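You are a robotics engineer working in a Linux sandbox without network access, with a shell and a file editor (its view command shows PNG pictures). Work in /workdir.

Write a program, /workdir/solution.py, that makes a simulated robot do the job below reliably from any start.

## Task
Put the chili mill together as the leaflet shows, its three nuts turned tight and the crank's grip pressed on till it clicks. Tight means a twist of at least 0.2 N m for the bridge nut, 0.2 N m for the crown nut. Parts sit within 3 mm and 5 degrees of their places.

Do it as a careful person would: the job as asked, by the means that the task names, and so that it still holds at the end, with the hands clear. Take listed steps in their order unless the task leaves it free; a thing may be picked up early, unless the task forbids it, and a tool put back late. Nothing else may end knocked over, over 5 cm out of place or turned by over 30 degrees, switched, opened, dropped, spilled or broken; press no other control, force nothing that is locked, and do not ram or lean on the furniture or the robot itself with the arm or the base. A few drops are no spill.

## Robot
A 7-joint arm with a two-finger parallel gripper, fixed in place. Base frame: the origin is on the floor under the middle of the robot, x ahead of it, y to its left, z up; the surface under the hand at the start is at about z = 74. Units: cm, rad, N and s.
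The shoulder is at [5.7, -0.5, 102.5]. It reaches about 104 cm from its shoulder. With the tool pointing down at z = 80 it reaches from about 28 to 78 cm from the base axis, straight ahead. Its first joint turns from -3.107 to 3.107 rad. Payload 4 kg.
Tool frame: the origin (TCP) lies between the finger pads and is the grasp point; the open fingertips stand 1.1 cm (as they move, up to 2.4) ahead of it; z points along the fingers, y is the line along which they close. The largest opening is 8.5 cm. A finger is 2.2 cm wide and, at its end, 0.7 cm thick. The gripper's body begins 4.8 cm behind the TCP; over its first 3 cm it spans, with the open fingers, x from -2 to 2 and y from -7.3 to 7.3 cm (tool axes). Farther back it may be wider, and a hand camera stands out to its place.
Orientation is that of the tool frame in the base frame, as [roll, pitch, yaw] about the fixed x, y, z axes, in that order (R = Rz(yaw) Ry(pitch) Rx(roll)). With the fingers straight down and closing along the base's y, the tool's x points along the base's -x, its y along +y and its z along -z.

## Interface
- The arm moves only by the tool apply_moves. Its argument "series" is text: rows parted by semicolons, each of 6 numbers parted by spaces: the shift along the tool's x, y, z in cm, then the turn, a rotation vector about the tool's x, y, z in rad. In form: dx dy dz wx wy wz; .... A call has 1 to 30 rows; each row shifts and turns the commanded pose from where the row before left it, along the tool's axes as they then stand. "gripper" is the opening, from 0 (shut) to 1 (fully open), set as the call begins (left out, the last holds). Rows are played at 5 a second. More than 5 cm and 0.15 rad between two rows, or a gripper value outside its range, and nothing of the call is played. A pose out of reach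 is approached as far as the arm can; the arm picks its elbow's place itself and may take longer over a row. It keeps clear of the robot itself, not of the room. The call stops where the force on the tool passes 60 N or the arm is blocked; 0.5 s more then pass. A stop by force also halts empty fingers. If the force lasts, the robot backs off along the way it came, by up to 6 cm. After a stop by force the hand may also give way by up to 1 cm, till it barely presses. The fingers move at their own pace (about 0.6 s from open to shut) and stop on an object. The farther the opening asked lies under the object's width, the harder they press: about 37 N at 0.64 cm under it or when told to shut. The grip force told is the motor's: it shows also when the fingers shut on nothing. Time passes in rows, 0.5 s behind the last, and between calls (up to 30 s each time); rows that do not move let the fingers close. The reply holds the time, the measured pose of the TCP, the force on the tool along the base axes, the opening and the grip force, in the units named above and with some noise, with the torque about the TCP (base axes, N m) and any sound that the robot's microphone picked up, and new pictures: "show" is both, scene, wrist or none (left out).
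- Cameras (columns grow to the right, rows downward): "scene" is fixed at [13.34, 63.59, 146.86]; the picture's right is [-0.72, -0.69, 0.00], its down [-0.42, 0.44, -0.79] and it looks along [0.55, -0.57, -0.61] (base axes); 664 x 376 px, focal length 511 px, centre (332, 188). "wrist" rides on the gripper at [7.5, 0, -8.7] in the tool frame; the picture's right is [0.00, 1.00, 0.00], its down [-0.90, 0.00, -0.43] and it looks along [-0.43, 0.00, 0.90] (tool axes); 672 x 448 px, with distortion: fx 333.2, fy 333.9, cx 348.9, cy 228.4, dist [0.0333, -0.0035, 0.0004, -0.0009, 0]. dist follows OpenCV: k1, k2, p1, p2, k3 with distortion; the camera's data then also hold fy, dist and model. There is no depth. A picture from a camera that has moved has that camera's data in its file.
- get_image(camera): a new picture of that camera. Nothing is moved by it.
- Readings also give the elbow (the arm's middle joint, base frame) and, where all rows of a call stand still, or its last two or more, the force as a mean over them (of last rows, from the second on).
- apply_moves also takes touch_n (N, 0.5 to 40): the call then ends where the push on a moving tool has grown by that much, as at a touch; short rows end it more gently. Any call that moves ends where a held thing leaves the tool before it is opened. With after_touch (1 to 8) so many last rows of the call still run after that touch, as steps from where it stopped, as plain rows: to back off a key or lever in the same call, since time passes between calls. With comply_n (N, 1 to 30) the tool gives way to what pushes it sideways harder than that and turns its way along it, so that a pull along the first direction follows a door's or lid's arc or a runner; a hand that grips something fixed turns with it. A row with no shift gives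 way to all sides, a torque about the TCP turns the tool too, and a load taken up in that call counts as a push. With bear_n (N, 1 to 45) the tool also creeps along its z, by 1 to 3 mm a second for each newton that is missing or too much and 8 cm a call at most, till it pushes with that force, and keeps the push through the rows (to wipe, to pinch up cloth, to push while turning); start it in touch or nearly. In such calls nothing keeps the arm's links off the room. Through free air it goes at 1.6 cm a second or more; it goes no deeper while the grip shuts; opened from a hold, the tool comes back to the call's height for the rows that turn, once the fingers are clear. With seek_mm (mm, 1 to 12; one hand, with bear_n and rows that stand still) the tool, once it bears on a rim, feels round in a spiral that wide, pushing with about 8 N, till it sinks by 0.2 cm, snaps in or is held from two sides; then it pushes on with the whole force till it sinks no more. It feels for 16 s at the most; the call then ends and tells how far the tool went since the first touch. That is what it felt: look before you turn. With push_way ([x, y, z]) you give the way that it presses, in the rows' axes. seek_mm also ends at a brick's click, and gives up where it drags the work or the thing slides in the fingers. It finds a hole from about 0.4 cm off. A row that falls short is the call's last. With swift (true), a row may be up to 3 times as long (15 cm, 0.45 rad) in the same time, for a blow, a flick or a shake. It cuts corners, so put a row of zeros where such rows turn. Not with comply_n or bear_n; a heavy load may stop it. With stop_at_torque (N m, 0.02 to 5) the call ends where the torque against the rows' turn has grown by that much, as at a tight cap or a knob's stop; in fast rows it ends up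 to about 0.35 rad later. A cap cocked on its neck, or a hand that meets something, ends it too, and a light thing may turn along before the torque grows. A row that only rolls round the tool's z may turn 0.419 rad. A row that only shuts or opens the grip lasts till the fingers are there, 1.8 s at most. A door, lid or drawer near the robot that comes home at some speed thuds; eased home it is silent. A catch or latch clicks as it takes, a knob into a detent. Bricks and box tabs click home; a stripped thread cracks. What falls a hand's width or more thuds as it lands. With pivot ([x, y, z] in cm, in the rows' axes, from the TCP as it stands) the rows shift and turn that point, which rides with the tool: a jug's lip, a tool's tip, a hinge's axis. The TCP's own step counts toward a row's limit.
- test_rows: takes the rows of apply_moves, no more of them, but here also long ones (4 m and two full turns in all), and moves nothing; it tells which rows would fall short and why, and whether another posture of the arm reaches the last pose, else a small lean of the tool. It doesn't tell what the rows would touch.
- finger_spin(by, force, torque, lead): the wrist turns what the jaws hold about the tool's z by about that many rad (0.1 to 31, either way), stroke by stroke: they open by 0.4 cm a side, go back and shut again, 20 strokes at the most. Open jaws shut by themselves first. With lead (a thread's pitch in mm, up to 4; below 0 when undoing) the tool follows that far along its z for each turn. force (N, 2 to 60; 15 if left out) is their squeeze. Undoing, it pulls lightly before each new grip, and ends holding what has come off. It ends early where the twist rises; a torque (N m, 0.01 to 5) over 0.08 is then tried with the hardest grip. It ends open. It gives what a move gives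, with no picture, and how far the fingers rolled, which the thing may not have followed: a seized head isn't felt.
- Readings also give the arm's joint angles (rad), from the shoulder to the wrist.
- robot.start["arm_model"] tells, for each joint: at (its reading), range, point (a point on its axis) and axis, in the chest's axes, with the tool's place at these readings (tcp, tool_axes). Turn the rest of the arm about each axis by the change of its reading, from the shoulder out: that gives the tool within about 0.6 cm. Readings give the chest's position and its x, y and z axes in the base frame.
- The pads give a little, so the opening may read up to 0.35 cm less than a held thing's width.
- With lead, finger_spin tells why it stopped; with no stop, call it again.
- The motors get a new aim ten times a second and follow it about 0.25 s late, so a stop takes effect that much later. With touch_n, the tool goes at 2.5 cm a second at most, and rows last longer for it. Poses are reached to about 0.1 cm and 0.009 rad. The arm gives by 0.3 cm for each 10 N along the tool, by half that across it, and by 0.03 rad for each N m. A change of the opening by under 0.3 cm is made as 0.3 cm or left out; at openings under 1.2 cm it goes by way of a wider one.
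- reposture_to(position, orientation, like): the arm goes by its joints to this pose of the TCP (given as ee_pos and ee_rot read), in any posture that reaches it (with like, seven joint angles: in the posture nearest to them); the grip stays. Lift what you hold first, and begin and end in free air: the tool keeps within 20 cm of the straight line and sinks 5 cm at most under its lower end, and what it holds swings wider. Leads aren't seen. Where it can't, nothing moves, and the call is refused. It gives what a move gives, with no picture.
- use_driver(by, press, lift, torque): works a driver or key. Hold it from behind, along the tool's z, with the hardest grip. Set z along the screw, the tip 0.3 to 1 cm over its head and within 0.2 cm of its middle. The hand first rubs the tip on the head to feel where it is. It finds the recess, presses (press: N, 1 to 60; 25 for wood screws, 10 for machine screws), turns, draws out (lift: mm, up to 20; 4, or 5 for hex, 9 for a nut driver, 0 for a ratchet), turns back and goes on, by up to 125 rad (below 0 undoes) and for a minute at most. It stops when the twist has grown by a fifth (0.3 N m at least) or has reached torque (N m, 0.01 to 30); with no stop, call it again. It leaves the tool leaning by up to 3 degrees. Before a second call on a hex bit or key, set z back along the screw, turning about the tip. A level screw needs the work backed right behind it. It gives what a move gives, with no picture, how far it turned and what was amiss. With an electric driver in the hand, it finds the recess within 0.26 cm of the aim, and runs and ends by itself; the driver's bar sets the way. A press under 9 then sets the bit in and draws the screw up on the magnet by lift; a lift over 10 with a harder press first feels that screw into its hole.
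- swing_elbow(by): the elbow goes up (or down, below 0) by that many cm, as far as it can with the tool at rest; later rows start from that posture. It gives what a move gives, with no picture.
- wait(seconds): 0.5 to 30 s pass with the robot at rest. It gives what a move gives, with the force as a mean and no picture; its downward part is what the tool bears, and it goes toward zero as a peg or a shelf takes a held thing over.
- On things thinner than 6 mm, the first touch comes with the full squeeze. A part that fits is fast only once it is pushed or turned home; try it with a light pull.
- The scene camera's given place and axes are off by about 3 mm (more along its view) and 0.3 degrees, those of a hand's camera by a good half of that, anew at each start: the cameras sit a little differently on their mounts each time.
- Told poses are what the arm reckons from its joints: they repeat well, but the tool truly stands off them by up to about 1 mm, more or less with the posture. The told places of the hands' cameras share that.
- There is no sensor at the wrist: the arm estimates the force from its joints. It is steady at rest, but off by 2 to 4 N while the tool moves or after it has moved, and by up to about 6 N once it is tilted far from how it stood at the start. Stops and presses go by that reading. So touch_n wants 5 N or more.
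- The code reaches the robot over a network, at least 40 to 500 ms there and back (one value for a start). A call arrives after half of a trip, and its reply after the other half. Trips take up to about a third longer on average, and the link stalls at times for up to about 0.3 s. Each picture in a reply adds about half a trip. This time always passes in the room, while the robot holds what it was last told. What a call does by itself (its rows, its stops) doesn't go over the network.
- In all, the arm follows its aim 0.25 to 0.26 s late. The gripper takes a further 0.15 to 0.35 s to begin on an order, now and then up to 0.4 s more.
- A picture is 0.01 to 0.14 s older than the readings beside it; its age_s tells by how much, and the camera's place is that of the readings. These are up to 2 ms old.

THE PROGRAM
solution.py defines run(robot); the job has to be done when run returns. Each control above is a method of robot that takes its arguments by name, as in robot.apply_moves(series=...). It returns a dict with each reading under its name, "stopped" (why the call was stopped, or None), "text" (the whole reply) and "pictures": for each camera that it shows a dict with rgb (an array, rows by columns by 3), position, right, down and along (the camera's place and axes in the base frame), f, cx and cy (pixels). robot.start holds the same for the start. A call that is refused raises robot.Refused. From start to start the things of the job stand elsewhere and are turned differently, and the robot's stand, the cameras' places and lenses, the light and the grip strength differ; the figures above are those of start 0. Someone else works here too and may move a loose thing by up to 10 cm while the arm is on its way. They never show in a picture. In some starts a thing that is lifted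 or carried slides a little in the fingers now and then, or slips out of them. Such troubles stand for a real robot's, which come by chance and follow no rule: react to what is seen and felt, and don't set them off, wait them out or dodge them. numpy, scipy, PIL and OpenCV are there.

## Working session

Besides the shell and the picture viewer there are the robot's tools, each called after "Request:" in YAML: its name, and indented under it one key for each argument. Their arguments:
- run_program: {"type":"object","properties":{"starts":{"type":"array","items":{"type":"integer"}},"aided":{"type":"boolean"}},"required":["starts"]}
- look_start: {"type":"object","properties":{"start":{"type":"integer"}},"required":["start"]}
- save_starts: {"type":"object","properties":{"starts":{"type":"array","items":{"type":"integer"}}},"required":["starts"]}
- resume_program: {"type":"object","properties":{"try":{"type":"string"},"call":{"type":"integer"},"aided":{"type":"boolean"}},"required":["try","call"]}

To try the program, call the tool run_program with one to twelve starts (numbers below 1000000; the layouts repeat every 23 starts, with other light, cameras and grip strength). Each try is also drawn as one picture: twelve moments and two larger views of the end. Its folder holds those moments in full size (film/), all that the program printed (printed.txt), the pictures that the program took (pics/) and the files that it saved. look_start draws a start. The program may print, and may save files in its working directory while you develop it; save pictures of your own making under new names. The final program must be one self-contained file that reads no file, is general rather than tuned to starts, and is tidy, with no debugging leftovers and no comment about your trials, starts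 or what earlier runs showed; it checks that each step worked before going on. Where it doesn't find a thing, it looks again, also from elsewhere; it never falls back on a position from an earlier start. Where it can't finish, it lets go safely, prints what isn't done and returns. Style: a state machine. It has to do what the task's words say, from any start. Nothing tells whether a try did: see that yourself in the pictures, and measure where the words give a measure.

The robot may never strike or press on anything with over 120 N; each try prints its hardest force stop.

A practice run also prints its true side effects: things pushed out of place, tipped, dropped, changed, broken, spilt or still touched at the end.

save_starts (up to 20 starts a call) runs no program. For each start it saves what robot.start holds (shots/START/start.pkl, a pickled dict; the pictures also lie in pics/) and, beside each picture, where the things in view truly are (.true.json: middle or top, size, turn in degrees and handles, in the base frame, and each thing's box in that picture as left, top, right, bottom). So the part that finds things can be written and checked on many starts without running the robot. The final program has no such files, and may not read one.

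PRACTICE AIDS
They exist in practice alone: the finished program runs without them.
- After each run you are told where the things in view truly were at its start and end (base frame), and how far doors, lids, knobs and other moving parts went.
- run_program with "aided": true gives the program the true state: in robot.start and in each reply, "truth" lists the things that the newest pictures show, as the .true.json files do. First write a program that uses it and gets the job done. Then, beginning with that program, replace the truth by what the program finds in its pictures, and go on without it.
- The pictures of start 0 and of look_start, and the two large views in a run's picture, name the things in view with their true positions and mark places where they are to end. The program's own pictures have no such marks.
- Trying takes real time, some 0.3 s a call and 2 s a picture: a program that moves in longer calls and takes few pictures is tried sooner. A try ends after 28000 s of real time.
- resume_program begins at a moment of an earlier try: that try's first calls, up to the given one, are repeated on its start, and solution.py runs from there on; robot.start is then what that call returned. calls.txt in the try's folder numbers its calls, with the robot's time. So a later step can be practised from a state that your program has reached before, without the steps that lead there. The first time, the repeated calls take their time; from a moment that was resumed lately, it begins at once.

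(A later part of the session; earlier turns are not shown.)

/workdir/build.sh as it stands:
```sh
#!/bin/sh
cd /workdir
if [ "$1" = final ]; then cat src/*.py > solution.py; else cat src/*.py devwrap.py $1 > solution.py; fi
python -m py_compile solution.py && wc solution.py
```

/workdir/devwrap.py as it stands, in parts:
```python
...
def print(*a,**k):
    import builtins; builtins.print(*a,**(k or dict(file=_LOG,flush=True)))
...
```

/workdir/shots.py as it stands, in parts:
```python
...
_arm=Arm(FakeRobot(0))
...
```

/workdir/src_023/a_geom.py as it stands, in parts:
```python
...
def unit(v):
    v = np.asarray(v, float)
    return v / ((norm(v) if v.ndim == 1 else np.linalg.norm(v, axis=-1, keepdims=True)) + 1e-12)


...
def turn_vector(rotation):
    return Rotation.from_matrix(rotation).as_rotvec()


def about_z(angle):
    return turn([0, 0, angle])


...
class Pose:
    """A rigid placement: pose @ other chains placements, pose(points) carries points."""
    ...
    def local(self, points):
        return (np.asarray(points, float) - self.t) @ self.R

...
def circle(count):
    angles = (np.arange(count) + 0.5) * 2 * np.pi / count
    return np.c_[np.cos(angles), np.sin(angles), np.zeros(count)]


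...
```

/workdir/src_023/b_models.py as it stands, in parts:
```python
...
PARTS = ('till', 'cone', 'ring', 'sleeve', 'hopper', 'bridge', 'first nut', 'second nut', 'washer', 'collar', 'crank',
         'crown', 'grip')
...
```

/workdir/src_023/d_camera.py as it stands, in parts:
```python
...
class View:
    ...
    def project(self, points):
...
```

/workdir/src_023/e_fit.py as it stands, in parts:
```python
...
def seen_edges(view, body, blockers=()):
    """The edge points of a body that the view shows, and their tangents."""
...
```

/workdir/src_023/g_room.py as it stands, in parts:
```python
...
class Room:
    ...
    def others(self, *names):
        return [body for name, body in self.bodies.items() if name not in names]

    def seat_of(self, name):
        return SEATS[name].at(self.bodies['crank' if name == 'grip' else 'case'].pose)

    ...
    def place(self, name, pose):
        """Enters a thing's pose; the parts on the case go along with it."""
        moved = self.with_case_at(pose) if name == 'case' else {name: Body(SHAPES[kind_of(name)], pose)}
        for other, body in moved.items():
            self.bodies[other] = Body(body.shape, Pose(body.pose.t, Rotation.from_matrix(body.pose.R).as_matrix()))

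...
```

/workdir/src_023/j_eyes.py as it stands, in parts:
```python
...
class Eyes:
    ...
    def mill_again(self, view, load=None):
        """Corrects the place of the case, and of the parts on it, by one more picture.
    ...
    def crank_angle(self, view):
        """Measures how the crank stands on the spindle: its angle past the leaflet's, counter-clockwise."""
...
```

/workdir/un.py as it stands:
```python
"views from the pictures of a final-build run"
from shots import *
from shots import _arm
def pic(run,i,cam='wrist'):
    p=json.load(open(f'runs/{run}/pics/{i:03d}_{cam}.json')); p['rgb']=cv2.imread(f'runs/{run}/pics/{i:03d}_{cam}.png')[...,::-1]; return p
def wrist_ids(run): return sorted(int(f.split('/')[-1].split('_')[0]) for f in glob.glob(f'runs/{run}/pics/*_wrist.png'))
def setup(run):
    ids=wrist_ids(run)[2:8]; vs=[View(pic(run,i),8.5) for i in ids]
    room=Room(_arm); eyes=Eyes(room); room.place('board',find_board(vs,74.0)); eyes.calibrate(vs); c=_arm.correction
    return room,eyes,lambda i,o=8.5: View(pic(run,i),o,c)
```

View /workdir/v/a.png

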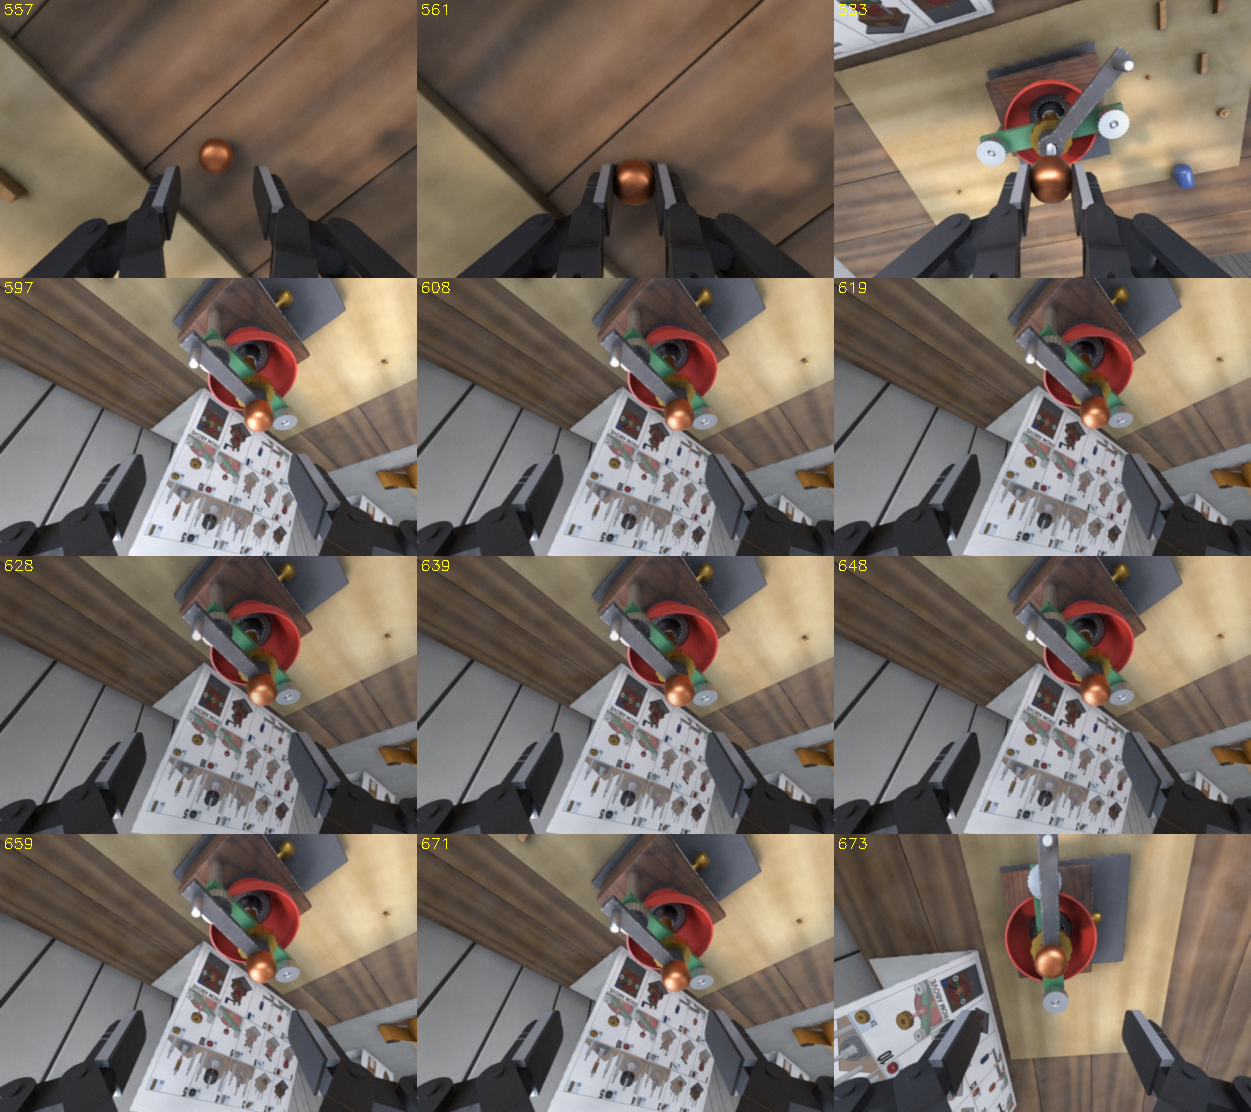

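View /workdir/v/b.png

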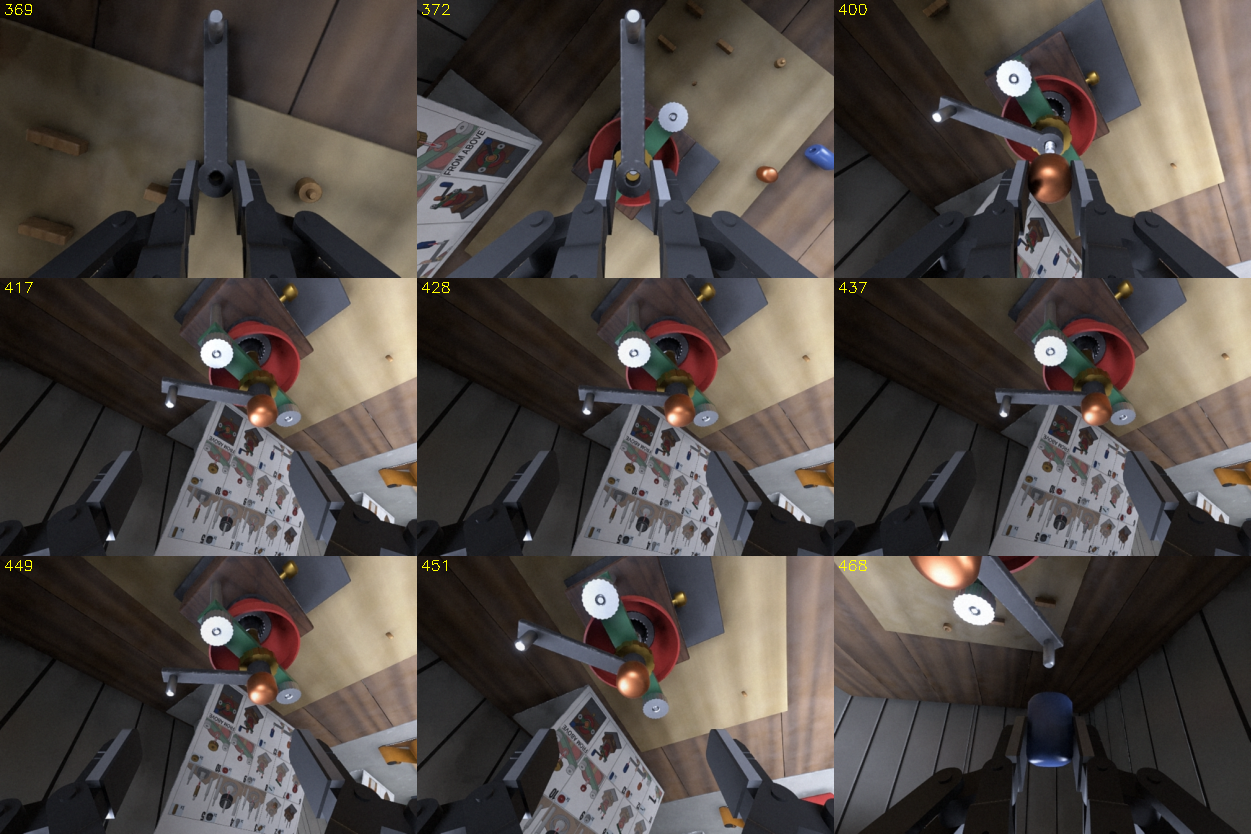

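```bash
cd /workdir && cat shots.py res.py devwrap.py; cat runs/021_start188/printed.txt | head; cat runs/023_start204/printed.txt
```

```text
"rebuilds the program's state at a saved picture"
from tplan import *
TN={'till':'spice till','cone':'cone burr','ring':'ring burr','sleeve':'spacer sleeve','hopper':'mill hopper','bridge':'mill bridge','nut':'bridge nut','washer':'thrust washer','collar':'setting collar','crank':'mill crank','crown':'crown nut','grip':'crank grip','case':'mill case','board':'mill board','leaflet':'leaflet'}
def shots(run): return pickle.load(open(f'runs/{run}/shots.pkl','rb'))
def view_of(s):
    p=dict(s['pic']); p['rgb']=cv2.imdecode(p['rgb'],-1)
    return View(p,s['opening'],Pose(*s['corr']) if s['opening'] is not None else None)
_arm=Arm(FakeRobot(0))
def state(s):
    room=Room(_arm); room.mounted=list(s['mounted']); _arm.opening=s['opening']
    for k,p in s['bodies'].items(): room.place(k,Pose(*p))
    load=Body(SHAPES[kind_of(s['name'])],Pose(*s['load'])) if s['load'] else None
    v=view_of(s)
    if v.tool: _arm.pose=v.tool
    return room,Eyes(room),v,load
def tru(s,name,near):
    ts=[t for t in s['truth'] if t['name']==TN[kind_of(name)]]
    return min(ts,key=lambda t:norm(np.array(t['centre'])-near)) if ts else None
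def labels_im(v): return show(v.rgb,np.kron(v.chances.argmax(-1),np.ones((2,2),int)))
"res.py RUN N : dev build that resumes from the state saved at call N"
import sys,pickle,base64,os
d=pickle.load(open(f'runs/{sys.argv[1]}/saved.pkl','rb'))
if len(sys.argv)<3: print({n:len(s['mounted']) for n,s in d.items()}); sys.exit()
n=int(sys.argv[2]); open('_res.py','w').write(f"RESUME={base64.b64encode(pickle.dumps((n,d[n])))!r}\n"); os.system('./build.sh _res.py')


# ================= DEV ONLY
import pickle as _pk, time as _tm, traceback as _tb
_LOG=open('log.txt','w'); _SHOTS=[]; _J={}
def log(*a):
    print(*a,file=_LOG,flush=True)
np.set_printoptions(precision=2,suppress=True,linewidth=200)
_TN={'till':'spice till','cone':'cone burr','ring':'ring burr','sleeve':'spacer sleeve','hopper':'mill hopper','bridge':'mill bridge','nut':'bridge nut','washer':'thrust washer','collar':'setting collar','crank':'mill crank','crown':'crown nut','grip':'crank grip','case':'mill case'}
def _terr(name,pose):
    tr=_J.get('truth') or []; sh=SHAPES[kind_of(name)]; c=pose(sh.middle)
    ts=[t for t in tr if t['name']==_TN.get(kind_of(name))]
    if not ts: return ''
    t=min(ts,key=lambda t:norm(np.array(t['centre'])-c))
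    return f"err {c-np.array(t['centre'])} tilt {np.degrees(angle_between(pose.axis,UP)):.0f}/{t['tilt']}"
_call=Arm.call
def _call2(self,control,**a):
    if control=='apply_moves': d=f"{a['series'].count(';')+1} rows "+' '.join(f'{k}={np.round(v,2)}' for k,v in a.items() if k!='series')
    else: d=control+' '+' '.join(f'{k}={np.round(v,2)}' for k,v in a.items())
    _J['n']=_J.get('n',0)+1
    try: r=_call(self,control,**a)
    except Trouble as e: log('   REFUSED',d,e); raise
    if control=='finger_spin' and not _J.get('keys'): _J['keys']=1; log('KEYS',list(r))
    known=('time_s','ee_pos','ee_rot','ft_force','torque:','width','finger_force','joint angles','elbow','chest','joints allow','mean force')
    extra=' | '.join(l for l in r['text'].splitlines() if not l.startswith(known)).replace('the force on the tool changed by as much as was asked','TOUCH').replace('; the commanded pose is now the measured one','').split('; the commanded pose now')[0]
    log(f"   #{_J['n']} t{r['time_s']:.0f} {d} -> {self.pose.t} F{np.array(r['ft_force']).round(1)} w{self.opening:.2f} {extra}")
    return r
Arm.call=_call2
class _Rob:
    def __init__(s,r): s._r=r
    def __getattr__(s,k): return getattr(s._r,k)
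    def get_image(s,**a):
        rep=s._r.get_image(**a); _J['n']=_J.get('n',0)+1; _J['truth']=rep.get('truth'); j=_J['job']; p=dict(rep['pictures'][a['camera']]); p['rgb']=cv2.imencode('.png',p['rgb'])[1]
        pk=lambda q:(q.t,q.R)
        _SHOTS.append(dict(pic=p,tag=_J.get('state'),name=j.name,opening=j.arm.opening if a['camera']=='wrist' else None,truth=rep.get('truth'),q=j.arm.reply['joint angles'],corr=pk(j.arm.correction),
            bodies={k:pk(b.pose) for k,b in j.room.bodies.items()},load=pk(j.load.pose) if j.load else None,mounted=list(j.room.mounted),n=_J['n']))
        log(f"   #{_J['n']} picture {len(_SHOTS)-1} {a['camera']}"); return rep
def _trace(cls,name,fmt):
    f=getattr(cls,name,None)
    if f is None: return
    def g(self,*a,**k):
        t=_tm.process_time(); r=f(self,*a,**k); log(f'  {name}:',fmt(self,a,r),f'({_tm.process_time()-t:.1f}s)'); return r
    setattr(cls,name,g)
_trace(Finder,'estimate',lambda s,a,r:f"{a[0]} {len(a[1])} views "+(f"merit {r[1]:.2f} at {r[0](SHAPES[kind_of(a[0])].middle)} axis {r[0].axis} {_terr(a[0],r[0])}" if r[0] else 'none'))
_trace(Eyes,'confirm',lambda s,a,r:f"{r.t-s.room.bodies[a[0]].pose.t} {_terr(a[0],r)}" if r else 'GONE')
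_trace(Eyes,'in_hand',lambda s,a,r:_SHOTS[-1].update(prior=(a[0].pose.t,a[0].pose.R),held=(r[0].pose.t,r[0].pose.R)) or f"moved {r[0].middle-a[0].middle} turned {np.degrees(turn_vector(r[0].pose.R@a[0].pose.R.T))[1]:.1f} share {r[1]:.2f} {_terr(_J['job'].name,a[1].tool@r[0].pose)}" if r and r[0] else 'LOST')
_trace(Eyes,'mill_again',lambda s,a,r:f"share {r} case {s.room.bodies['case'].pose.t} {np.degrees(s.room.bodies['case'].pose.yaw):.2f}")
_trace(Planner,'transfer',lambda s,a,r:f"{a[0]} pitch {np.degrees(r[0].grasp.pitch):.0f} cost {r[0].grasp.cost:.1f}+{r[0].cost:.1f} open {r[0].opening:.1f}" if r else a[0]+' NONE')
_trace(Eyes,'off_seat',lambda s,a,r:f"{a[0]} {r if r is None else round(r,2)} {_terr(a[0],s.room.bodies[a[0]].pose)}")
_trace(Eyes,'crank_angle',lambda s,a,r:f"{np.degrees(r):.1f} true {[t['yaw'] for t in _J.get('truth') or [] if t['name'] in('mill crank','mill case')]}")
def _state(name):
    f=getattr(Job,name)
    def g(self,*a):
        _J['state']=name; log(f'== {name} {self.name}'+(f' left {self.left_to_go():.2f}' if self.load and self.put else ''))
        try: return f(self,*a)
        except Trouble as e: log('!! TROUBLE',e); raise
    g.__name__=name; setattr(Job,name,g)
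for _n in [n for n,f in vars(Job).items() if callable(f) and f.__code__.co_argcount==1 and not n.startswith('_') and n not in('run','left_to_go','holds_it','check_hold','nut_tool','feed','is_home','feel_in','empty_hand')]: _state(_n)
_choose=Job.choose
def _choose2(self):
    _J.setdefault('saved',{})[_J.get('n',0)]=dict(bodies={k:(b.pose.t,b.pose.R) for k,b in self.room.bodies.items()},mounted=list(self.room.mounted),corr=(self.arm.correction.t,self.arm.correction.R))
    _pk.dump(_J['saved'],open('saved.pkl','wb')); log('SAVED',_J.get('n',0)); return _choose(self)
Job.choose=_choose2
RESUME=None; QUICK=False
def print(*a,**k):
    import builtins; builtins.print(*a,**(k or dict(file=_LOG,flush=True)))
def run(robot):
    j=_J['job']=Job(_Rob(robot))
    if RESUME:
        n,st=_pk.loads(base64.b64decode(RESUME)); _J['n']=n; j.room.bodies={k:Body(SHAPES[kind_of(k)],Pose(*p)) for k,p in st['bodies'].items()}; j.room.mounted=st['mounted']; j.arm.correction=Pose(*st['corr']); j.eyes.calibrated=True
        first=j.survey
        def once(): del j.survey; return j.choose
        j.survey=once
    if QUICK:
        spin=Job.spin
        def quick(self,torque):
            if self.name=='crown': return spin(self,torque)
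            self.arm.call('finger_spin',by=5,force=15,torque=torque,lead=THREAD_PITCH); self.arm.set_opening(HOLDS[kind_of(self.name)][0].width + 1.3); self.room.back_off(); return True
        Job.spin=quick; off=Eyes.off_seat; Eyes.off_seat=lambda s,n,v: (lambda r: r if r is None or 'nut' not in n else r-0.6)(off(s,n,v))
    try: j.run()
    except Exception: log(_tb.format_exc()); print('CRASH')
    finally: _pk.dump(_SHOTS,open('shots.pkl','wb')); log('cpu',_tm.process_time())
the mill is put together
the mill is put together
```

```bash
cd /workdir && cat src/g_room.py; sed -n 130,192p src/e_fit.py
```

```text
# ---------------------------------------------------------------- the room and ways through it

TALLEST = 7.5


class Room:
    """What is known to stand where, and the ways of the hand between those things."""

    def __init__(self, arm):
        self.arm = arm
        self.table = 74.0
        self.bodies = {}
        self.mounted = []

    @property
    def loose(self):
        return [name for name in PARTS if name not in self.mounted]

    def others(self, *names):
        return [body for name, body in self.bodies.items() if name not in names]

    def seat_of(self, name):
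        return SEATS[name].at(self.bodies['crank' if name == 'grip' else 'case'].pose)

    def at_seat(self, name):
        """Whether the part is on its way into its seat, or in it."""
        seat, body = self.seat_of(name), self.bodies[name]
        off = seat.poses[0](body.shape.middle) - body.middle
        upright = abs(body.pose.axis[2]) if kind_of(name) in EITHER_WAY_UP else body.pose.axis[2]
        return upright > 0.98 and norm(cross(off, seat.way)) < 0.6 and -0.6 < off @ seat.way < min(seat.entry, 2.5)

    def with_case_at(self, pose):
        """The case and the parts that sit on it, as they would stand with the case at that pose."""
        if 'case' not in self.bodies:
            return {'case': Body(CASE, pose)}
        change = pose @ self.bodies['case'].pose.inverse()
        names = ['case'] + self.mounted + [name for name in self.loose[:1] if name in self.bodies and self.at_seat(name)]
        return {name: Body(self.bodies[name].shape, change @ self.bodies[name].pose) for name in names}

    def place(self, name, pose):
        """Enters a thing's pose; the parts on the case go along with it."""
        moved = self.with_case_at(pose) if name == 'case' else {name: Body(SHAPES[kind_of(name)], pose)}
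        for other, body in moved.items():
            self.bodies[other] = Body(body.shape, Pose(body.pose.t, Rotation.from_matrix(body.pose.R).as_matrix()))

    def floor_at(self, points):
        """The height of the board or the table under points."""
        board = self.bodies['board'].pose
        return self.table + BOARD_THICKNESS * (np.abs(board.local(points)[..., :2]) < BOARD.half[:2]).all(-1)

    def over_case(self, point):
        return 'case' in self.bodies and norm((point - self.bodies['case'].middle) * LEVEL) < 10

    def gap(self, points, pose, skip=(), cap=3.0):
        """The least distance from the points, carried by the pose, to the table and to all bodies but those skipped."""
        heights = points @ pose.R[2] + pose.t[2]
        least = min(cap, heights.min() - self.table)
        low, high = points.min(0), points.max(0)
        for body in self.others(*skip):
            middle = pose.local(body.middle)
            if least > 0 and norm(middle - np.clip(middle, low, high)) < body.shape.reach + least:
                under = np.flatnonzero(heights < body.highest + least)
                least = body.shape.least_distance((body.pose.inverse() @ pose)(points[under]), least)
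        return float(least)

    def hand_gap(self, pose, opening, skip=(), load=None, cap=3.0):
        """The gap round the hand and its load; the bulkier parts of the hand count as somewhat larger."""
        pads, rest = hand_points(round(opening, 1))
        least = self.gap(pads, pose, skip, cap)
        if load is not None:
            least = self.gap(load.shape.surface(), pose @ load.pose, skip, least)
        return least if least < 0 else self.gap(rest, pose, skip, least + 0.3) - 0.3

    def within_reach(self, pose):
        """The pose, drawn in or out along the arm until the arm can take it."""
        outward = unit((pose.t - self.arm.shoulder) * LEVEL)
        sign = -1 if norm(pose.t - self.arm.wrist * pose.axis - self.arm.shoulder) > 45 else 1
        for shift in np.arange(0, 30, 1.5):
            moved = pose.shifted(sign * shift * outward)
            if np.isfinite(self.arm.strain(moved)) and np.isfinite(self.arm.strain(moved.shifted(-sign * outward))):
                return moved if shift else pose
        return pose

    def is_free(self, start, path, opening, load, margin):
        """Whether the way keeps its margin; near its two ends it only has to keep the gap that they have."""
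        ends = [(end, self.hand_gap(end, opening, (), load)) for end in (start, path[-1])]
        poses = [p for a, b in zip([start] + path, path) for p in self.arm.between(a, b, 1.5, 0.12)]
        if not all(np.isfinite(self.arm.strain(p)) for p in poses[2:]):
            return False
        for pose in poses[len(poses) // 2::3] + poses:
            wanted = min([margin] + [gap - 0.12 + 0.12 * norm(pose.t - end.t) for end, gap in ends])
            if self.hand_gap(pose, opening, (), load, margin + 0.1) < wanted:
                return False
        return True

    def route(self, start, goal, opening, load=None, margin=1.8):
        """A free way from start to goal: straight if it can be, else over the things between. None if none."""
        if self.is_free(start, [goal], opening, load, margin):
            return [goal]
        lowest = min(start.t[2], goal.t[2])
        heights = [h for h in self.table + np.array([9, 14, 20, 26, 31, 37]) if h > lowest]
        for height, back, inward in sorted(itertools.product(heights, (0, 5), (0, 12, 24)),
                                           key=lambda c: c[0] + 2 * c[1] + 0.7 * c[2]):
            ends = []
            for end in (start, goal):
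                drawn = end.shifted(-back * end.axis)
                rise = max(0.0, height - drawn.t[2])
                ends.append([drawn] * (back > 0) + [self.within_reach(drawn.shifted(UP * rise * s))
                                                    for s in (0.5, 1) if rise > 0 or s == 1])
            middle = []
            if inward:
                leg = self.arm.between(ends[0][-1], ends[1][-1])
                half = leg[len(leg) // 2]
                middle = [self.within_reach(half.shifted(-inward * unit((half.t - self.arm.shoulder) * LEVEL)))]
            path = ends[0] + middle + ends[1][::-1] + [goal]
            if self.is_free(start, path, opening, load, margin):
                return path
        return None

    def way_out(self, pose, opening, load):
        """The pose and short steps on from it, each of them the way that gains the most room."""
        ways = [unit(way) for way in itertools.product((-1, 0, 1), (-1, 0, 1), (0, 1)) if any(way)]
        path = [pose]
        while len(path) < 12:
            steps = [path[-1].shifted(1.2 * way) for way in ways]
            steps = [step for step in steps if np.isfinite(self.arm.strain(step.shifted(0.5 * UP)))] or [path[-1]]
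            path.append(max(steps, key=lambda step: self.hand_gap(step, opening, (), load) + 0.1 * step.t[2]
                            + 0.05 * norm(step.t - pose.t) - 0.3 * self.arm.strain(step)))
        return path

    def perch(self, bearing):
        return Pose(self.arm.shoulder * LEVEL + about_z(bearing)[:, 0] * 42 + UP * (self.table + 36),
                    about_z(bearing) @ HAND_DOWN)

    def unwind(self, load=None):
        """Takes a twisted arm high over the table and brings it back into its usual posture there."""
        arm = self.arm
        for _ in range(10 * arm.is_twisted()):
            tool, last_joint = arm.pose, arm.reply['joint angles'][6]
            if tool.t[2] > self.table + 32:
                return arm.straighten(self.perch(arm.bearing(tool.t)))
            roll = np.clip(last_joint - np.clip(last_joint, -2.3, 2.3), -0.4, 0.4)
            goal = self.within_reach(Pose(tool.t + 7 * UP, tool.R @ about_z(roll)))
            arm.follow(self.route(tool, goal, arm.opening, load, 0.9) or self.way_out(tool, arm.opening, load)[1:4])

    def free_hand(self, opening):
        """Gives the empty hand that opening, after moving it away from things that the fingers would meet."""
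        self.unwind()
        arm = self.arm
        if abs(opening - arm.opening) > 0.3:
            def is_clear(pose):
                return all(self.hand_gap(pose, width, cap=0.7) > 0.6 for width in np.linspace(arm.opening, opening, 6))

            if not is_clear(arm.pose):
                path = self.way_out(arm.pose, arm.opening, None)[1:]
                arm.follow(path[:next((k + 1 for k, pose in enumerate(path) if is_clear(pose)), None)], rest=1)
            arm.set_opening(opening)

    def drive(self, path, opening, load=None):
        """Follows a path. Where it ends low, it ends slowly and by feel, since a thing may have been put there."""
        poses = [p for a, b in zip([self.arm.pose] + path, path) for p in self.arm.between(a, b)]
        points = np.concatenate([*hand_points(round(opening, 1))] + ([load.pose(load.shape.corners)] if load else []))
        high = [k for k, pose in enumerate(poses) if pose(points)[:, 2].min() > self.table + TALLEST]
        swift = high[-1] + 1 if high else 0
        if swift:
            self.arm.go(*poses[:swift], rest=int(swift == len(poses)))
        if swift < len(poses):
            self.arm.go(*poses[swift:], rest=1, touch_n=18)

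    def travel(self, goal, opening, load=None):
        """Moves the hand to the goal by a free way. An empty hand takes the opening first."""
        if load is None:
            self.free_hand(opening)
        start = self.arm.pose
        for margin in (1.8, 0.9):
            path = self.route(start, goal, opening, load, margin)
            if path:
                return self.drive(path, opening, load)
        out, back = self.way_out(start, opening, load), self.way_out(goal, opening, load)
        for steps in (2, 5, 11):
            path = self.route(out[steps], back[steps], opening, load, 0.9)
            if path:
                return self.drive(out[1:steps + 1] + path + back[steps - 1::-1], opening, load)
        raise Trouble('there is no free way for the hand')

    def carry(self, goal, opening, load):
        """Takes a held part to the goal, if it can be so, low over the table till it is beside its place."""
        start = self.arm.pose
        away, climb = (start.t - goal.t) * LEVEL, goal.t[2] - start.t[2]
        beside = goal.shifted(unit(away) * min(norm(away), 14))
        for rise in (1.5, 5.0):
            path = [start.shifted(rise * UP), beside.shifted((rise - climb) * UP), beside, goal]
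            if climb > rise + 3 and self.is_free(start, path, opening, load, 1.8):
                return self.drive(path, opening, load)
        self.travel(goal, opening, load)

    def back_off(self, distance=4.0):
        """Draws the empty hand away from what it is at, the way that leaves the most room."""
        tool = self.arm.pose
        ways = [-tool.axis, UP, unit(UP - tool.axis), unit(UP + unit((self.arm.shoulder - tool.t) * LEVEL))]

        def room_along(way):
            poses = [tool.shifted(way * distance * share) for share in (0.15, 0.4, 0.7, 1)]
            gaps = [self.hand_gap(pose, self.arm.opening, cap=1.0) for pose in poses]
            return min(gaps) + 0.05 * sum(gaps) - 2 * (not np.isfinite(self.arm.strain(poses[-1])))

        self.arm.follow([tool.shifted(distance * max(ways, key=room_along))], step=1.0, rest=1)
    return guess + shifts - rotations @ shape.middle, costs


def bore_costs(kind, origins, rotations, eye, ray):
    """For each pose of a round part, how badly a bore seen along the ray misses the mouth that faces the eye."""
    misses = np.ones(len(origins))
    for spot, facing, _ in MARKS[kind]:
        sight = eye - origins - rotations @ spot
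        faces = (sight * (rotations @ facing)).sum(1) > 0
        misses[faces] = np.minimum(misses, np.linalg.norm(np.cross(ray, sight), axis=1))[faces]
    costs = 4 * np.log1p((misses / 0.3) ** 2)
    return costs - costs.min()


@functools.lru_cache(None)
def attitudes(kind):
    """The orientations in which a thing of that kind may lie."""
    def leaning(tilts, step):
        return [turn(tilt * way) for tilt in tilts for way in circle(max(1, round(2 * np.pi * np.sin(tilt) / step)))]

    if kind in ROUND:
        return np.array(leaning(np.radians(np.arange(0, 91 if kind in EITHER_WAY_UP else 181, 7.5)), 0.14))
    yaws = [about_z(angle) for angle in np.radians(np.arange(0, 360, 6))]
    if kind in ('case', 'leaflet'):
        return np.array(yaws)
    long_side = np.eye(3)[SHAPES[kind].half.argmax()]
    rolled = [turn(angle * long_side) for angle in np.radians(np.arange(45, 316, 22.5)) if kind != 'till']
    return np.array([yaw @ lean for yaw in yaws for lean in leaning(np.radians([0, 8, 16, 24]), 0.19) + rolled])


def likeness(kind, pose, views, blockers=(), labels=None):
    """How much of the thing the views should show at that pose, in views' worth, and how well they show its labels."""
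    body = Body(CASE_BLOCK if kind == 'case' else SHAPES[kind], pose)
    inside = body.shape.surface(0.4 if body.shape.reach < 4 else round(body.shape.reach / 10, 1))
    inside = pose(inside[::len(inside) // 60 + 1] * 0.94 + body.shape.middle * 0.06)
    labels = labels or labels_of(kind) + ('bore',) + ('rods',) * (kind == 'case')
    chances = [view.chance(inside[view.shows(inside, blockers)], labels) for view in views]
    counts, sums = np.array([(len(some), some.sum()) for some in chances]).T
    weights = np.array([view.focal[0] / norm(view.eye - body.middle) for view in views]) ** 2
    return counts.sum() / len(inside), float(weights @ sums / (weights @ counts + 2 * weights.mean()))


def telltale(kind, pose, views, blockers):
    """Evidence, from -1 to 1, that the thing is this way round: its bore, its knob or its wooden top."""
    votes = weights = 0.0
    for (spot, facing, label), view in itertools.product(MARKS.get(kind, ()), views):
        points = pose(spot + 0.12 * circle(4))
        weight = max(0, unit(view.eye - points[0]) @ pose.R @ facing - 0.25) * view.shows(points, blockers).all()
        votes, weights = votes + weight * (2 * view.chance(points, (label,)).max() - 1), weights + weight
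    return float(votes / (weights + 0.15))


def unevenness(pose, views, blockers):
    """How much the tone varies across the face of a nut that would be plain at that pose."""
    rings, spreads = pose([circle(24) * radius + UP * 1.5 for radius in np.arange(0.55, 1.16, 0.1)]), [0.0]
    for view in views:
        spokes = view.shows(rings.reshape(-1, 3), blockers).reshape(rings.shape[:2]).all(0)
        if spokes.sum() > 8 and unit(view.eye - pose.t) @ pose.axis > 0.5:
            tones = cv2.remap(view.tones, view.project(rings).astype(np.float32), None, cv2.INTER_LINEAR).mean(-1)
            spreads.append(np.percentile(np.ptp(tones, axis=0)[spokes], 80))
    return sum(spreads) / max(1, len(spreads) - 1)
```

```bash
cd /workdir && export OPENBLAS_NUM_THREADS=1 && nproc && cat > t12.py <<'E'
from un import *
run='023_start204'
room,eyes,V=setup(run)
case=Pose((41.7,-56.92,75.2),about_z(np.radians(-135)))
room.place('case',case)
for n in PARTS[:-1]:
    room.place(n,room.seat_of(n).poses[0]); room.mounted.append(n)
room.mounted.remove('crown')
print('corr',_arm.correction.t)
ims=[]
for i in (417,428,437,449,451):
    v=V(i); 
    for k in range(2): ok=eyes.mill_again(v)
    c=room.bodies['case'].pose
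    a=eyes.crank_angle(v); p=room.bodies['crank'].pose; home=room.seat_of('crank').poses[0]
    print(i,ok,c.t.round(2),np.degrees(c.yaw).round(2),'angle',np.degrees(a).round(1),'abs',np.degrees(p.yaw).round(1),home.local(p.t).round(2),np.degrees(home.R.T@turn_vector(p.R@home.R.T)).round(1), 'sight',(unit(v.eye-room.bodies['crank'].middle)@home.R).round(2))
    im=v.rgb.copy(); im=cv2.resize(im,None,fx=3,fy=3,interpolation=cv2.INTER_CUBIC)
    for n in ('crank','bridge','hopper','case'):
        pts,_=seen_edges(v,room.bodies[n],room.others(n,'leaflet','board'))
        for u in v.project(pts): cv2.circle(im,tuple(((u+.5)*3).astype(int)),1,(255,255,0) if n=='crank' else (0,255,255),-1)
    ims.append(im[0:900,600:1600])
cv2.imwrite('v/a.png',np.hstack(ims[3:5])[...,::-1])
E
python t12.py
```

```text
2Traceback (most recent call last):
  File "/workdir/t12.py", line 9, in <module>
    print('corr',_arm.correction.t)
                 ^^^^
NameError: name '_arm' is not defined. Did you mean: 'Arm'?
```

View /workdir/v/a.png

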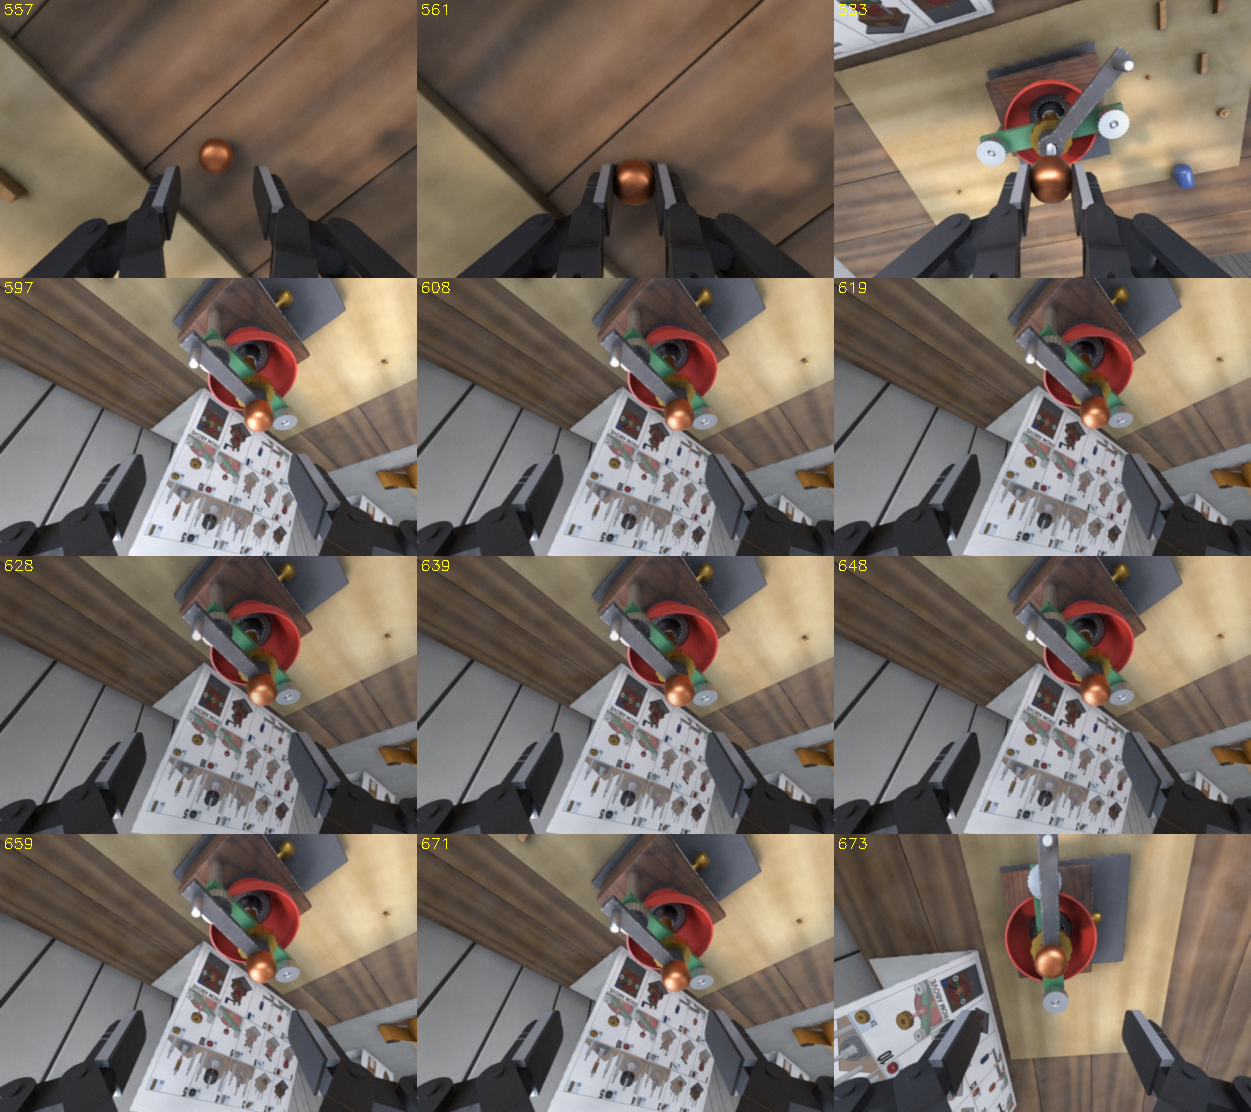

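```bash
cd /workdir && export OPENBLAS_NUM_THREADS=1 && sed -i 's/^from un import \*/from un import *\nfrom shots import _arm/' t12.py && python t12.py
```

```text
corr [0.044 0.062 0.283]
417 True [ 41.58 -57.06  75.2 ] -134.88 angle -8.2 abs -103.1 [-0.02 -0.01 -0.01] [ 0.  -0.5 -8.2] sight [ 0.06 -0.67  0.74]
428 True [ 41.56 -57.    75.2 ] -134.84 angle -1.2 abs -96.1 [-0.02 -0.01 -0.03] [ 0.  -0.2 -1.2] sight [ 0.06 -0.68  0.73]
437 True [ 41.54 -57.05  75.2 ] -134.81 angle 1.9 abs -93.0 [-0.02 -0.01 -0.02] [ 0.  -0.2  1.9] sight [ 0.05 -0.69  0.72]
449 True [ 41.55 -57.04  75.2 ] -134.85 angle 1.7 abs -93.1 [-0.02 -0.01 -0.03] [ 0.1 -0.   1.7] sight [ 0.06 -0.69  0.72]
451 True [ 41.56 -57.19  75.2 ] -135.41 angle 2.3 abs -93.1 [-0.01 -0.   -0.01] [-0.   0.   2.3] sight [-0.03 -0.48  0.88]
```

View /workdir/v/a.png

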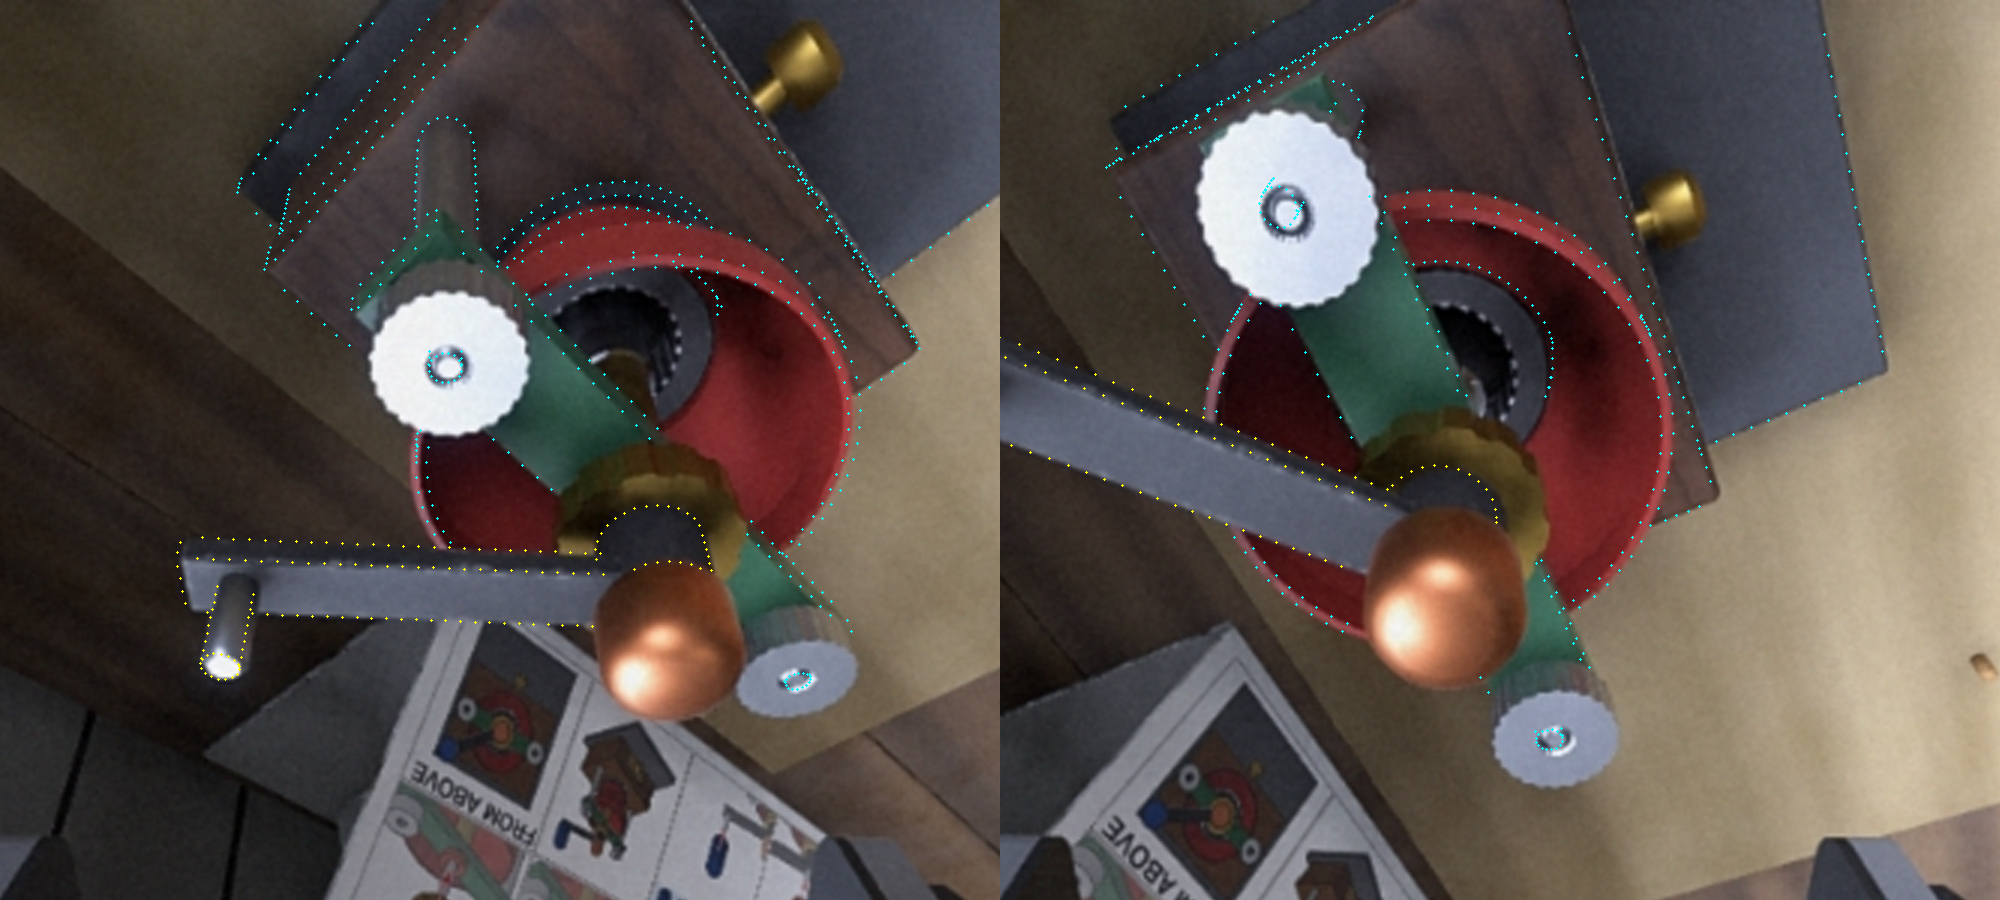

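```bash
cd /workdir && export OPENBLAS_NUM_THREADS=1 && sed -i 's/for i in (417,428,437,449,451):/for i in (451,468,484):/; s/v=V(i); /v=V(i,2.6 if i==468 else 8.5)/; s/np.hstack(ims\[3:5\])/np.hstack(ims[1:3])/; s/im\[0:900,600:1600\]/im[0:900,500:1500]/' t12.py && python t12.py; sed -n 1,75p src/i_plan.py; grep -n "def poke" -A28 src/i_plan.py; grep -n "def bear" -A14 src/f_arm.py
```

```text
corr [0.044 0.062 0.283]
451 True [ 41.62 -57.    75.2 ] -134.65 angle 1.8 abs -92.8 [-0.01 -0.03 -0.04] [0.1 0.6 1.8] sight [-0.02 -0.48  0.88]
468 True [ 41.75 -56.86  75.2 ] -134.41 angle 1.1 abs -93.3 [-0. -0.  0.] [-0.1  0.3  1.1] sight [-0.5   0.46  0.74]
484 True [ 41.7  -56.84  75.2 ] -134.63 angle 4.4 abs -90.2 [ 0.   -0.01  0.  ] [ 0.  -0.1  4.4] sight [-0.47  0.07  0.88]


# ---------------------------------------------------------------- ways to hold the parts, and where they belong

class Hold:
    """A place for the pads on a part: the stretch they may touch (x and z ranges about the anchor), and its width."""

    def __init__(self, anchor, width, x, z, yaw=0.0, cost=0.0, firm=True, roll=0.0):
        self.frame = Pose(anchor, about_z(yaw) @ turn([roll, 0, 0]) @ HAND_DOWN)
        self.width, self.cost, self.firm = width, cost, firm
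        self.stretch = self.frame([(a, 0, -b) for a in np.linspace(*x, 7) for b in np.linspace(*z, 25)])


def round_hold(radius, low, high, *anchors):
    return [Hold((0, 0, z), 2 * radius, (0, 0), (low - z, high - z), cost=0.2 * k) for k, z in enumerate(anchors)]


HOLDS = {
    'till': [Hold((0, y, 2.2), 5.44, (-1.2, 1.2), (-2.0, 0.8), np.pi / 2, cost) for y, cost in ((-2.2, 0), (-0.4, 0.5))]
    + [Hold((0, 2.2, 2.2), 5.44, (-1.2, 1.2), (-2.0, 0.8), np.pi / 2, 1.0, firm=False)],
    'cone': round_hold(0.95, 2.0, 3.2, 2.7) + [Hold((0, 0, 3.15), 1.9, (0, 0), (-1.15, 0.05), cost=1.0)],
    'ring': round_hold(2.6, 0, 2.0, 1.5, 1.0),
    'sleeve': round_hold(0.79, 0, 3.5, 2.5),
    'hopper': [Hold((0, 4.44, 5.3), 0.48, (0, 0), (-0.7, 0.5), roll=0.035),
               Hold((0, 0, 0.5), 6.04, (0, 0), (-0.5, 1.1), cost=1.0, firm=False)],
    'bridge': [Hold((x, 0, 0.4), 2.2, (-1.1, 1.1), (-0.4, 0.4), cost=0.3 * abs(x)) for x in (0, -2.2, 2.2)],
    'nut': round_hold(1.33, 0.4, 1.5, 1.1) + [Hold((0, 0, 0.15), 2.66, (0, 0), (0.25, 1.35), cost=1.0, firm=False)],
    'washer': round_hold(1.09, 0, 0.5, 0.25),
    'collar': round_hold(1.87, 0, 1.0, 0.5),
    'crank': [Hold((0, 0, 1.0), 2.12, (0, 0), (-1.0, 0.6), yaw, abs(yaw)) for yaw in (0, -0.25, 0.25)]
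    + [Hold((x, 0, 1.3), 1.36, (-1.1, 1.1), (-0.27, 0.3), cost=0.2 * x, firm=False) for x in (2.7, 4.0, 5.6)]
    + [Hold((CRANK_THROW, 0, 2.9), 0.66, (0, 0), (-1.2, 0.7), yaw, 1.6, firm=False) for yaw in np.arange(6) * np.pi / 6],
    'crown': round_hold(1.29, 0.27, 1.5, 1.1),
    'grip': round_hold(1.39, 0.25, 3.4, 2.4, 1.9),
    'case': [Hold((0, 0, SEAT_TOP + 2.0), 0.8, (0, 0), (-2, 2), yaw) for yaw in np.arange(12) * np.pi / 12],
}


class Grasp:
    """The tool's pose in a part's frame."""

    def __init__(self, hold, pose, pitch, cost):
        self.hold, self.pose, self.pitch, self.cost = hold, pose, pitch, cost


@functools.lru_cache(None)
def grasps(kind):
    """All grasps of a part in which only the pads touch it, the best first."""
    found = []
    pitches = np.radians([0] + [s * a for a in (8, 16, 24, 32, 40, 48, 56, 70, 90, 110, 125, 135, 145) for s in (1, -1)])
    for hold, pitch, flip in itertools.product(HOLDS[kind], pitches, (0, np.pi)):
        if flip and kind in ROUND and kind != 'hopper':
            continue
        tip, (pads, rest) = tip_reach(hold.width), hand_points(hold.width + 0.15)
        for depth in (1.2, 0.9, 0.7, 0.5, 0.35, 0.15, 0.0, -0.15):
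            pose = hold.frame @ Pose(R=about_z(flip) @ turn([0, pitch, 0])) @ Pose(UP * (depth - tip))
            stretch = pose.local(hold.stretch)
            covered = hold.stretch[(np.abs(stretch[:, 0]) < 1.1) & (stretch[:, 2] < tip), 2]
            span = np.ptp(covered) if len(covered) else 0
            if span < 0.38 or depth < 0.3 and abs(pitch) > 1.1:
                continue
            if SHAPES[kind].distance(pose(pads)).min() > -0.05 and SHAPES[kind].distance(pose(rest)).min() > 0.25:
                cost = hold.cost + 0.9 * abs(pitch) + 1.2 * max(0, 1.1 - span) + 0.4 * abs(depth - 0.7)
                found.append(Grasp(hold, pose, pitch, cost))
    return sorted(found, key=lambda grasp: grasp.cost)


class Seat:
    """Where a part goes: the poses it may have there, the way in and its length, and how early the hand may let go."""

    def __init__(self, poses, entry=0.0, way=-UP, early=0.0, threaded=False):
        self.poses, self.entry, self.way, self.early, self.threaded = poses, entry, np.array(way, float), early, threaded

    def at(self, frame):
        return Seat([frame @ pose for pose in self.poses], self.entry, frame.R @ self.way, self.early, self.threaded)
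300:    def poke(self, name, point, way, run_up):
301-        """The pose in which the shut fingers touch the point of a thing, after a free run-up along the way."""
302-        upright, heading = way[2] < -0.5, np.arctan2(way[1], way[0])
303-        outward = unit((point - self.arm.shoulder) * LEVEL)
304-        pads, best = hand_points(0.0)[0], (np.inf, None)
305-        for lean, pose in itertools.product((0, 0.15, 0.3, 0.5, 0.7), turned(point, 12 if upright else 4, heading)):
306-            tool = Pose(point, turn(lean * cross(outward, UP)) @ pose.R @ HAND_DOWN)
307-            tip = pads[pads[:, 2] > tip_reach(0) - 1.0] @ tool.R.T
308-            front = tip[tip @ way > (tip @ way).max() - 0.1].mean(0)
309-            tool = tool.shifted(-front)
310-            cost = self.effort(tool, tool.shifted(-run_up * way + 3 * UP)) + 2 * lean + 0.5 * abs(tool.R[:, 1] @ way)
311-            if cost < best[0]:
312-                gap = min(self.room.hand_gap(tool.shifted(-way * d), 0.0, (name,), cap=0.6) for d in np.linspace(0, run_up, 5))
313-                best = min(best, (cost + 2 * (0.6 - gap) if gap > 0.1 else np.inf, tool), key=lambda b: b[0])
314-        if best[1] is None:
315-            raise Trouble(f'the fingers cannot get at the {name}')
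316-        return best[1]
35:    def bearing(self, point):
36-        return float(np.arctan2(point[1] - self.shoulder[1], point[0] - self.shoulder[0]))
37-
38-    def lean_and_yaw(self, pose):
39-        """Splits an orientation into a lean off the plumb line and a yaw counted from the arm's own bearing."""
40-        lean = swing(-UP, pose.axis)
41-        x = lean.T @ pose.R[:, 0]
42-        return turn_vector(lean), wrap(np.arctan2(x[1], x[0]) - self.bearing(pose.t))
43-
44-    def strain(self, pose):
45-        """How awkward a pose is with the elbow up: 0 is easy, infinite is out of reach."""
46-        span = pose.t - self.wrist * pose.axis - self.shoulder
47-        length = norm(span)
48-        if not 26.0 < length < self.upper + self.fore - 0.35 or math.hypot(span[0], span[1]) < 12:
49-            return np.inf
--
104:    def bear(self, way, force, rows, **options):
105-        """Pushes along the way with that force, through the rows."""
106-        return self.play(rows, bear_n=force, push_way=(way @ self.pose.R).tolist(), **options)
107-
108-    def set_opening(self, opening):
109-        self.play([np.zeros(6)] * 3, gripper=float(np.clip(opening / FULL_OPENING, 0, 1)))
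110-
111-    def look(self):
112-        picture = self.robot.get_image(camera='wrist')['pictures']['wrist']
113-        view = View(picture, self.opening, self.correction)
114-        self.pose = view.tool
115-        return view
116-
117-    def look_from_above(self):
118-        return View(self.robot.get_image(camera='scene')['pictures']['scene'])
```

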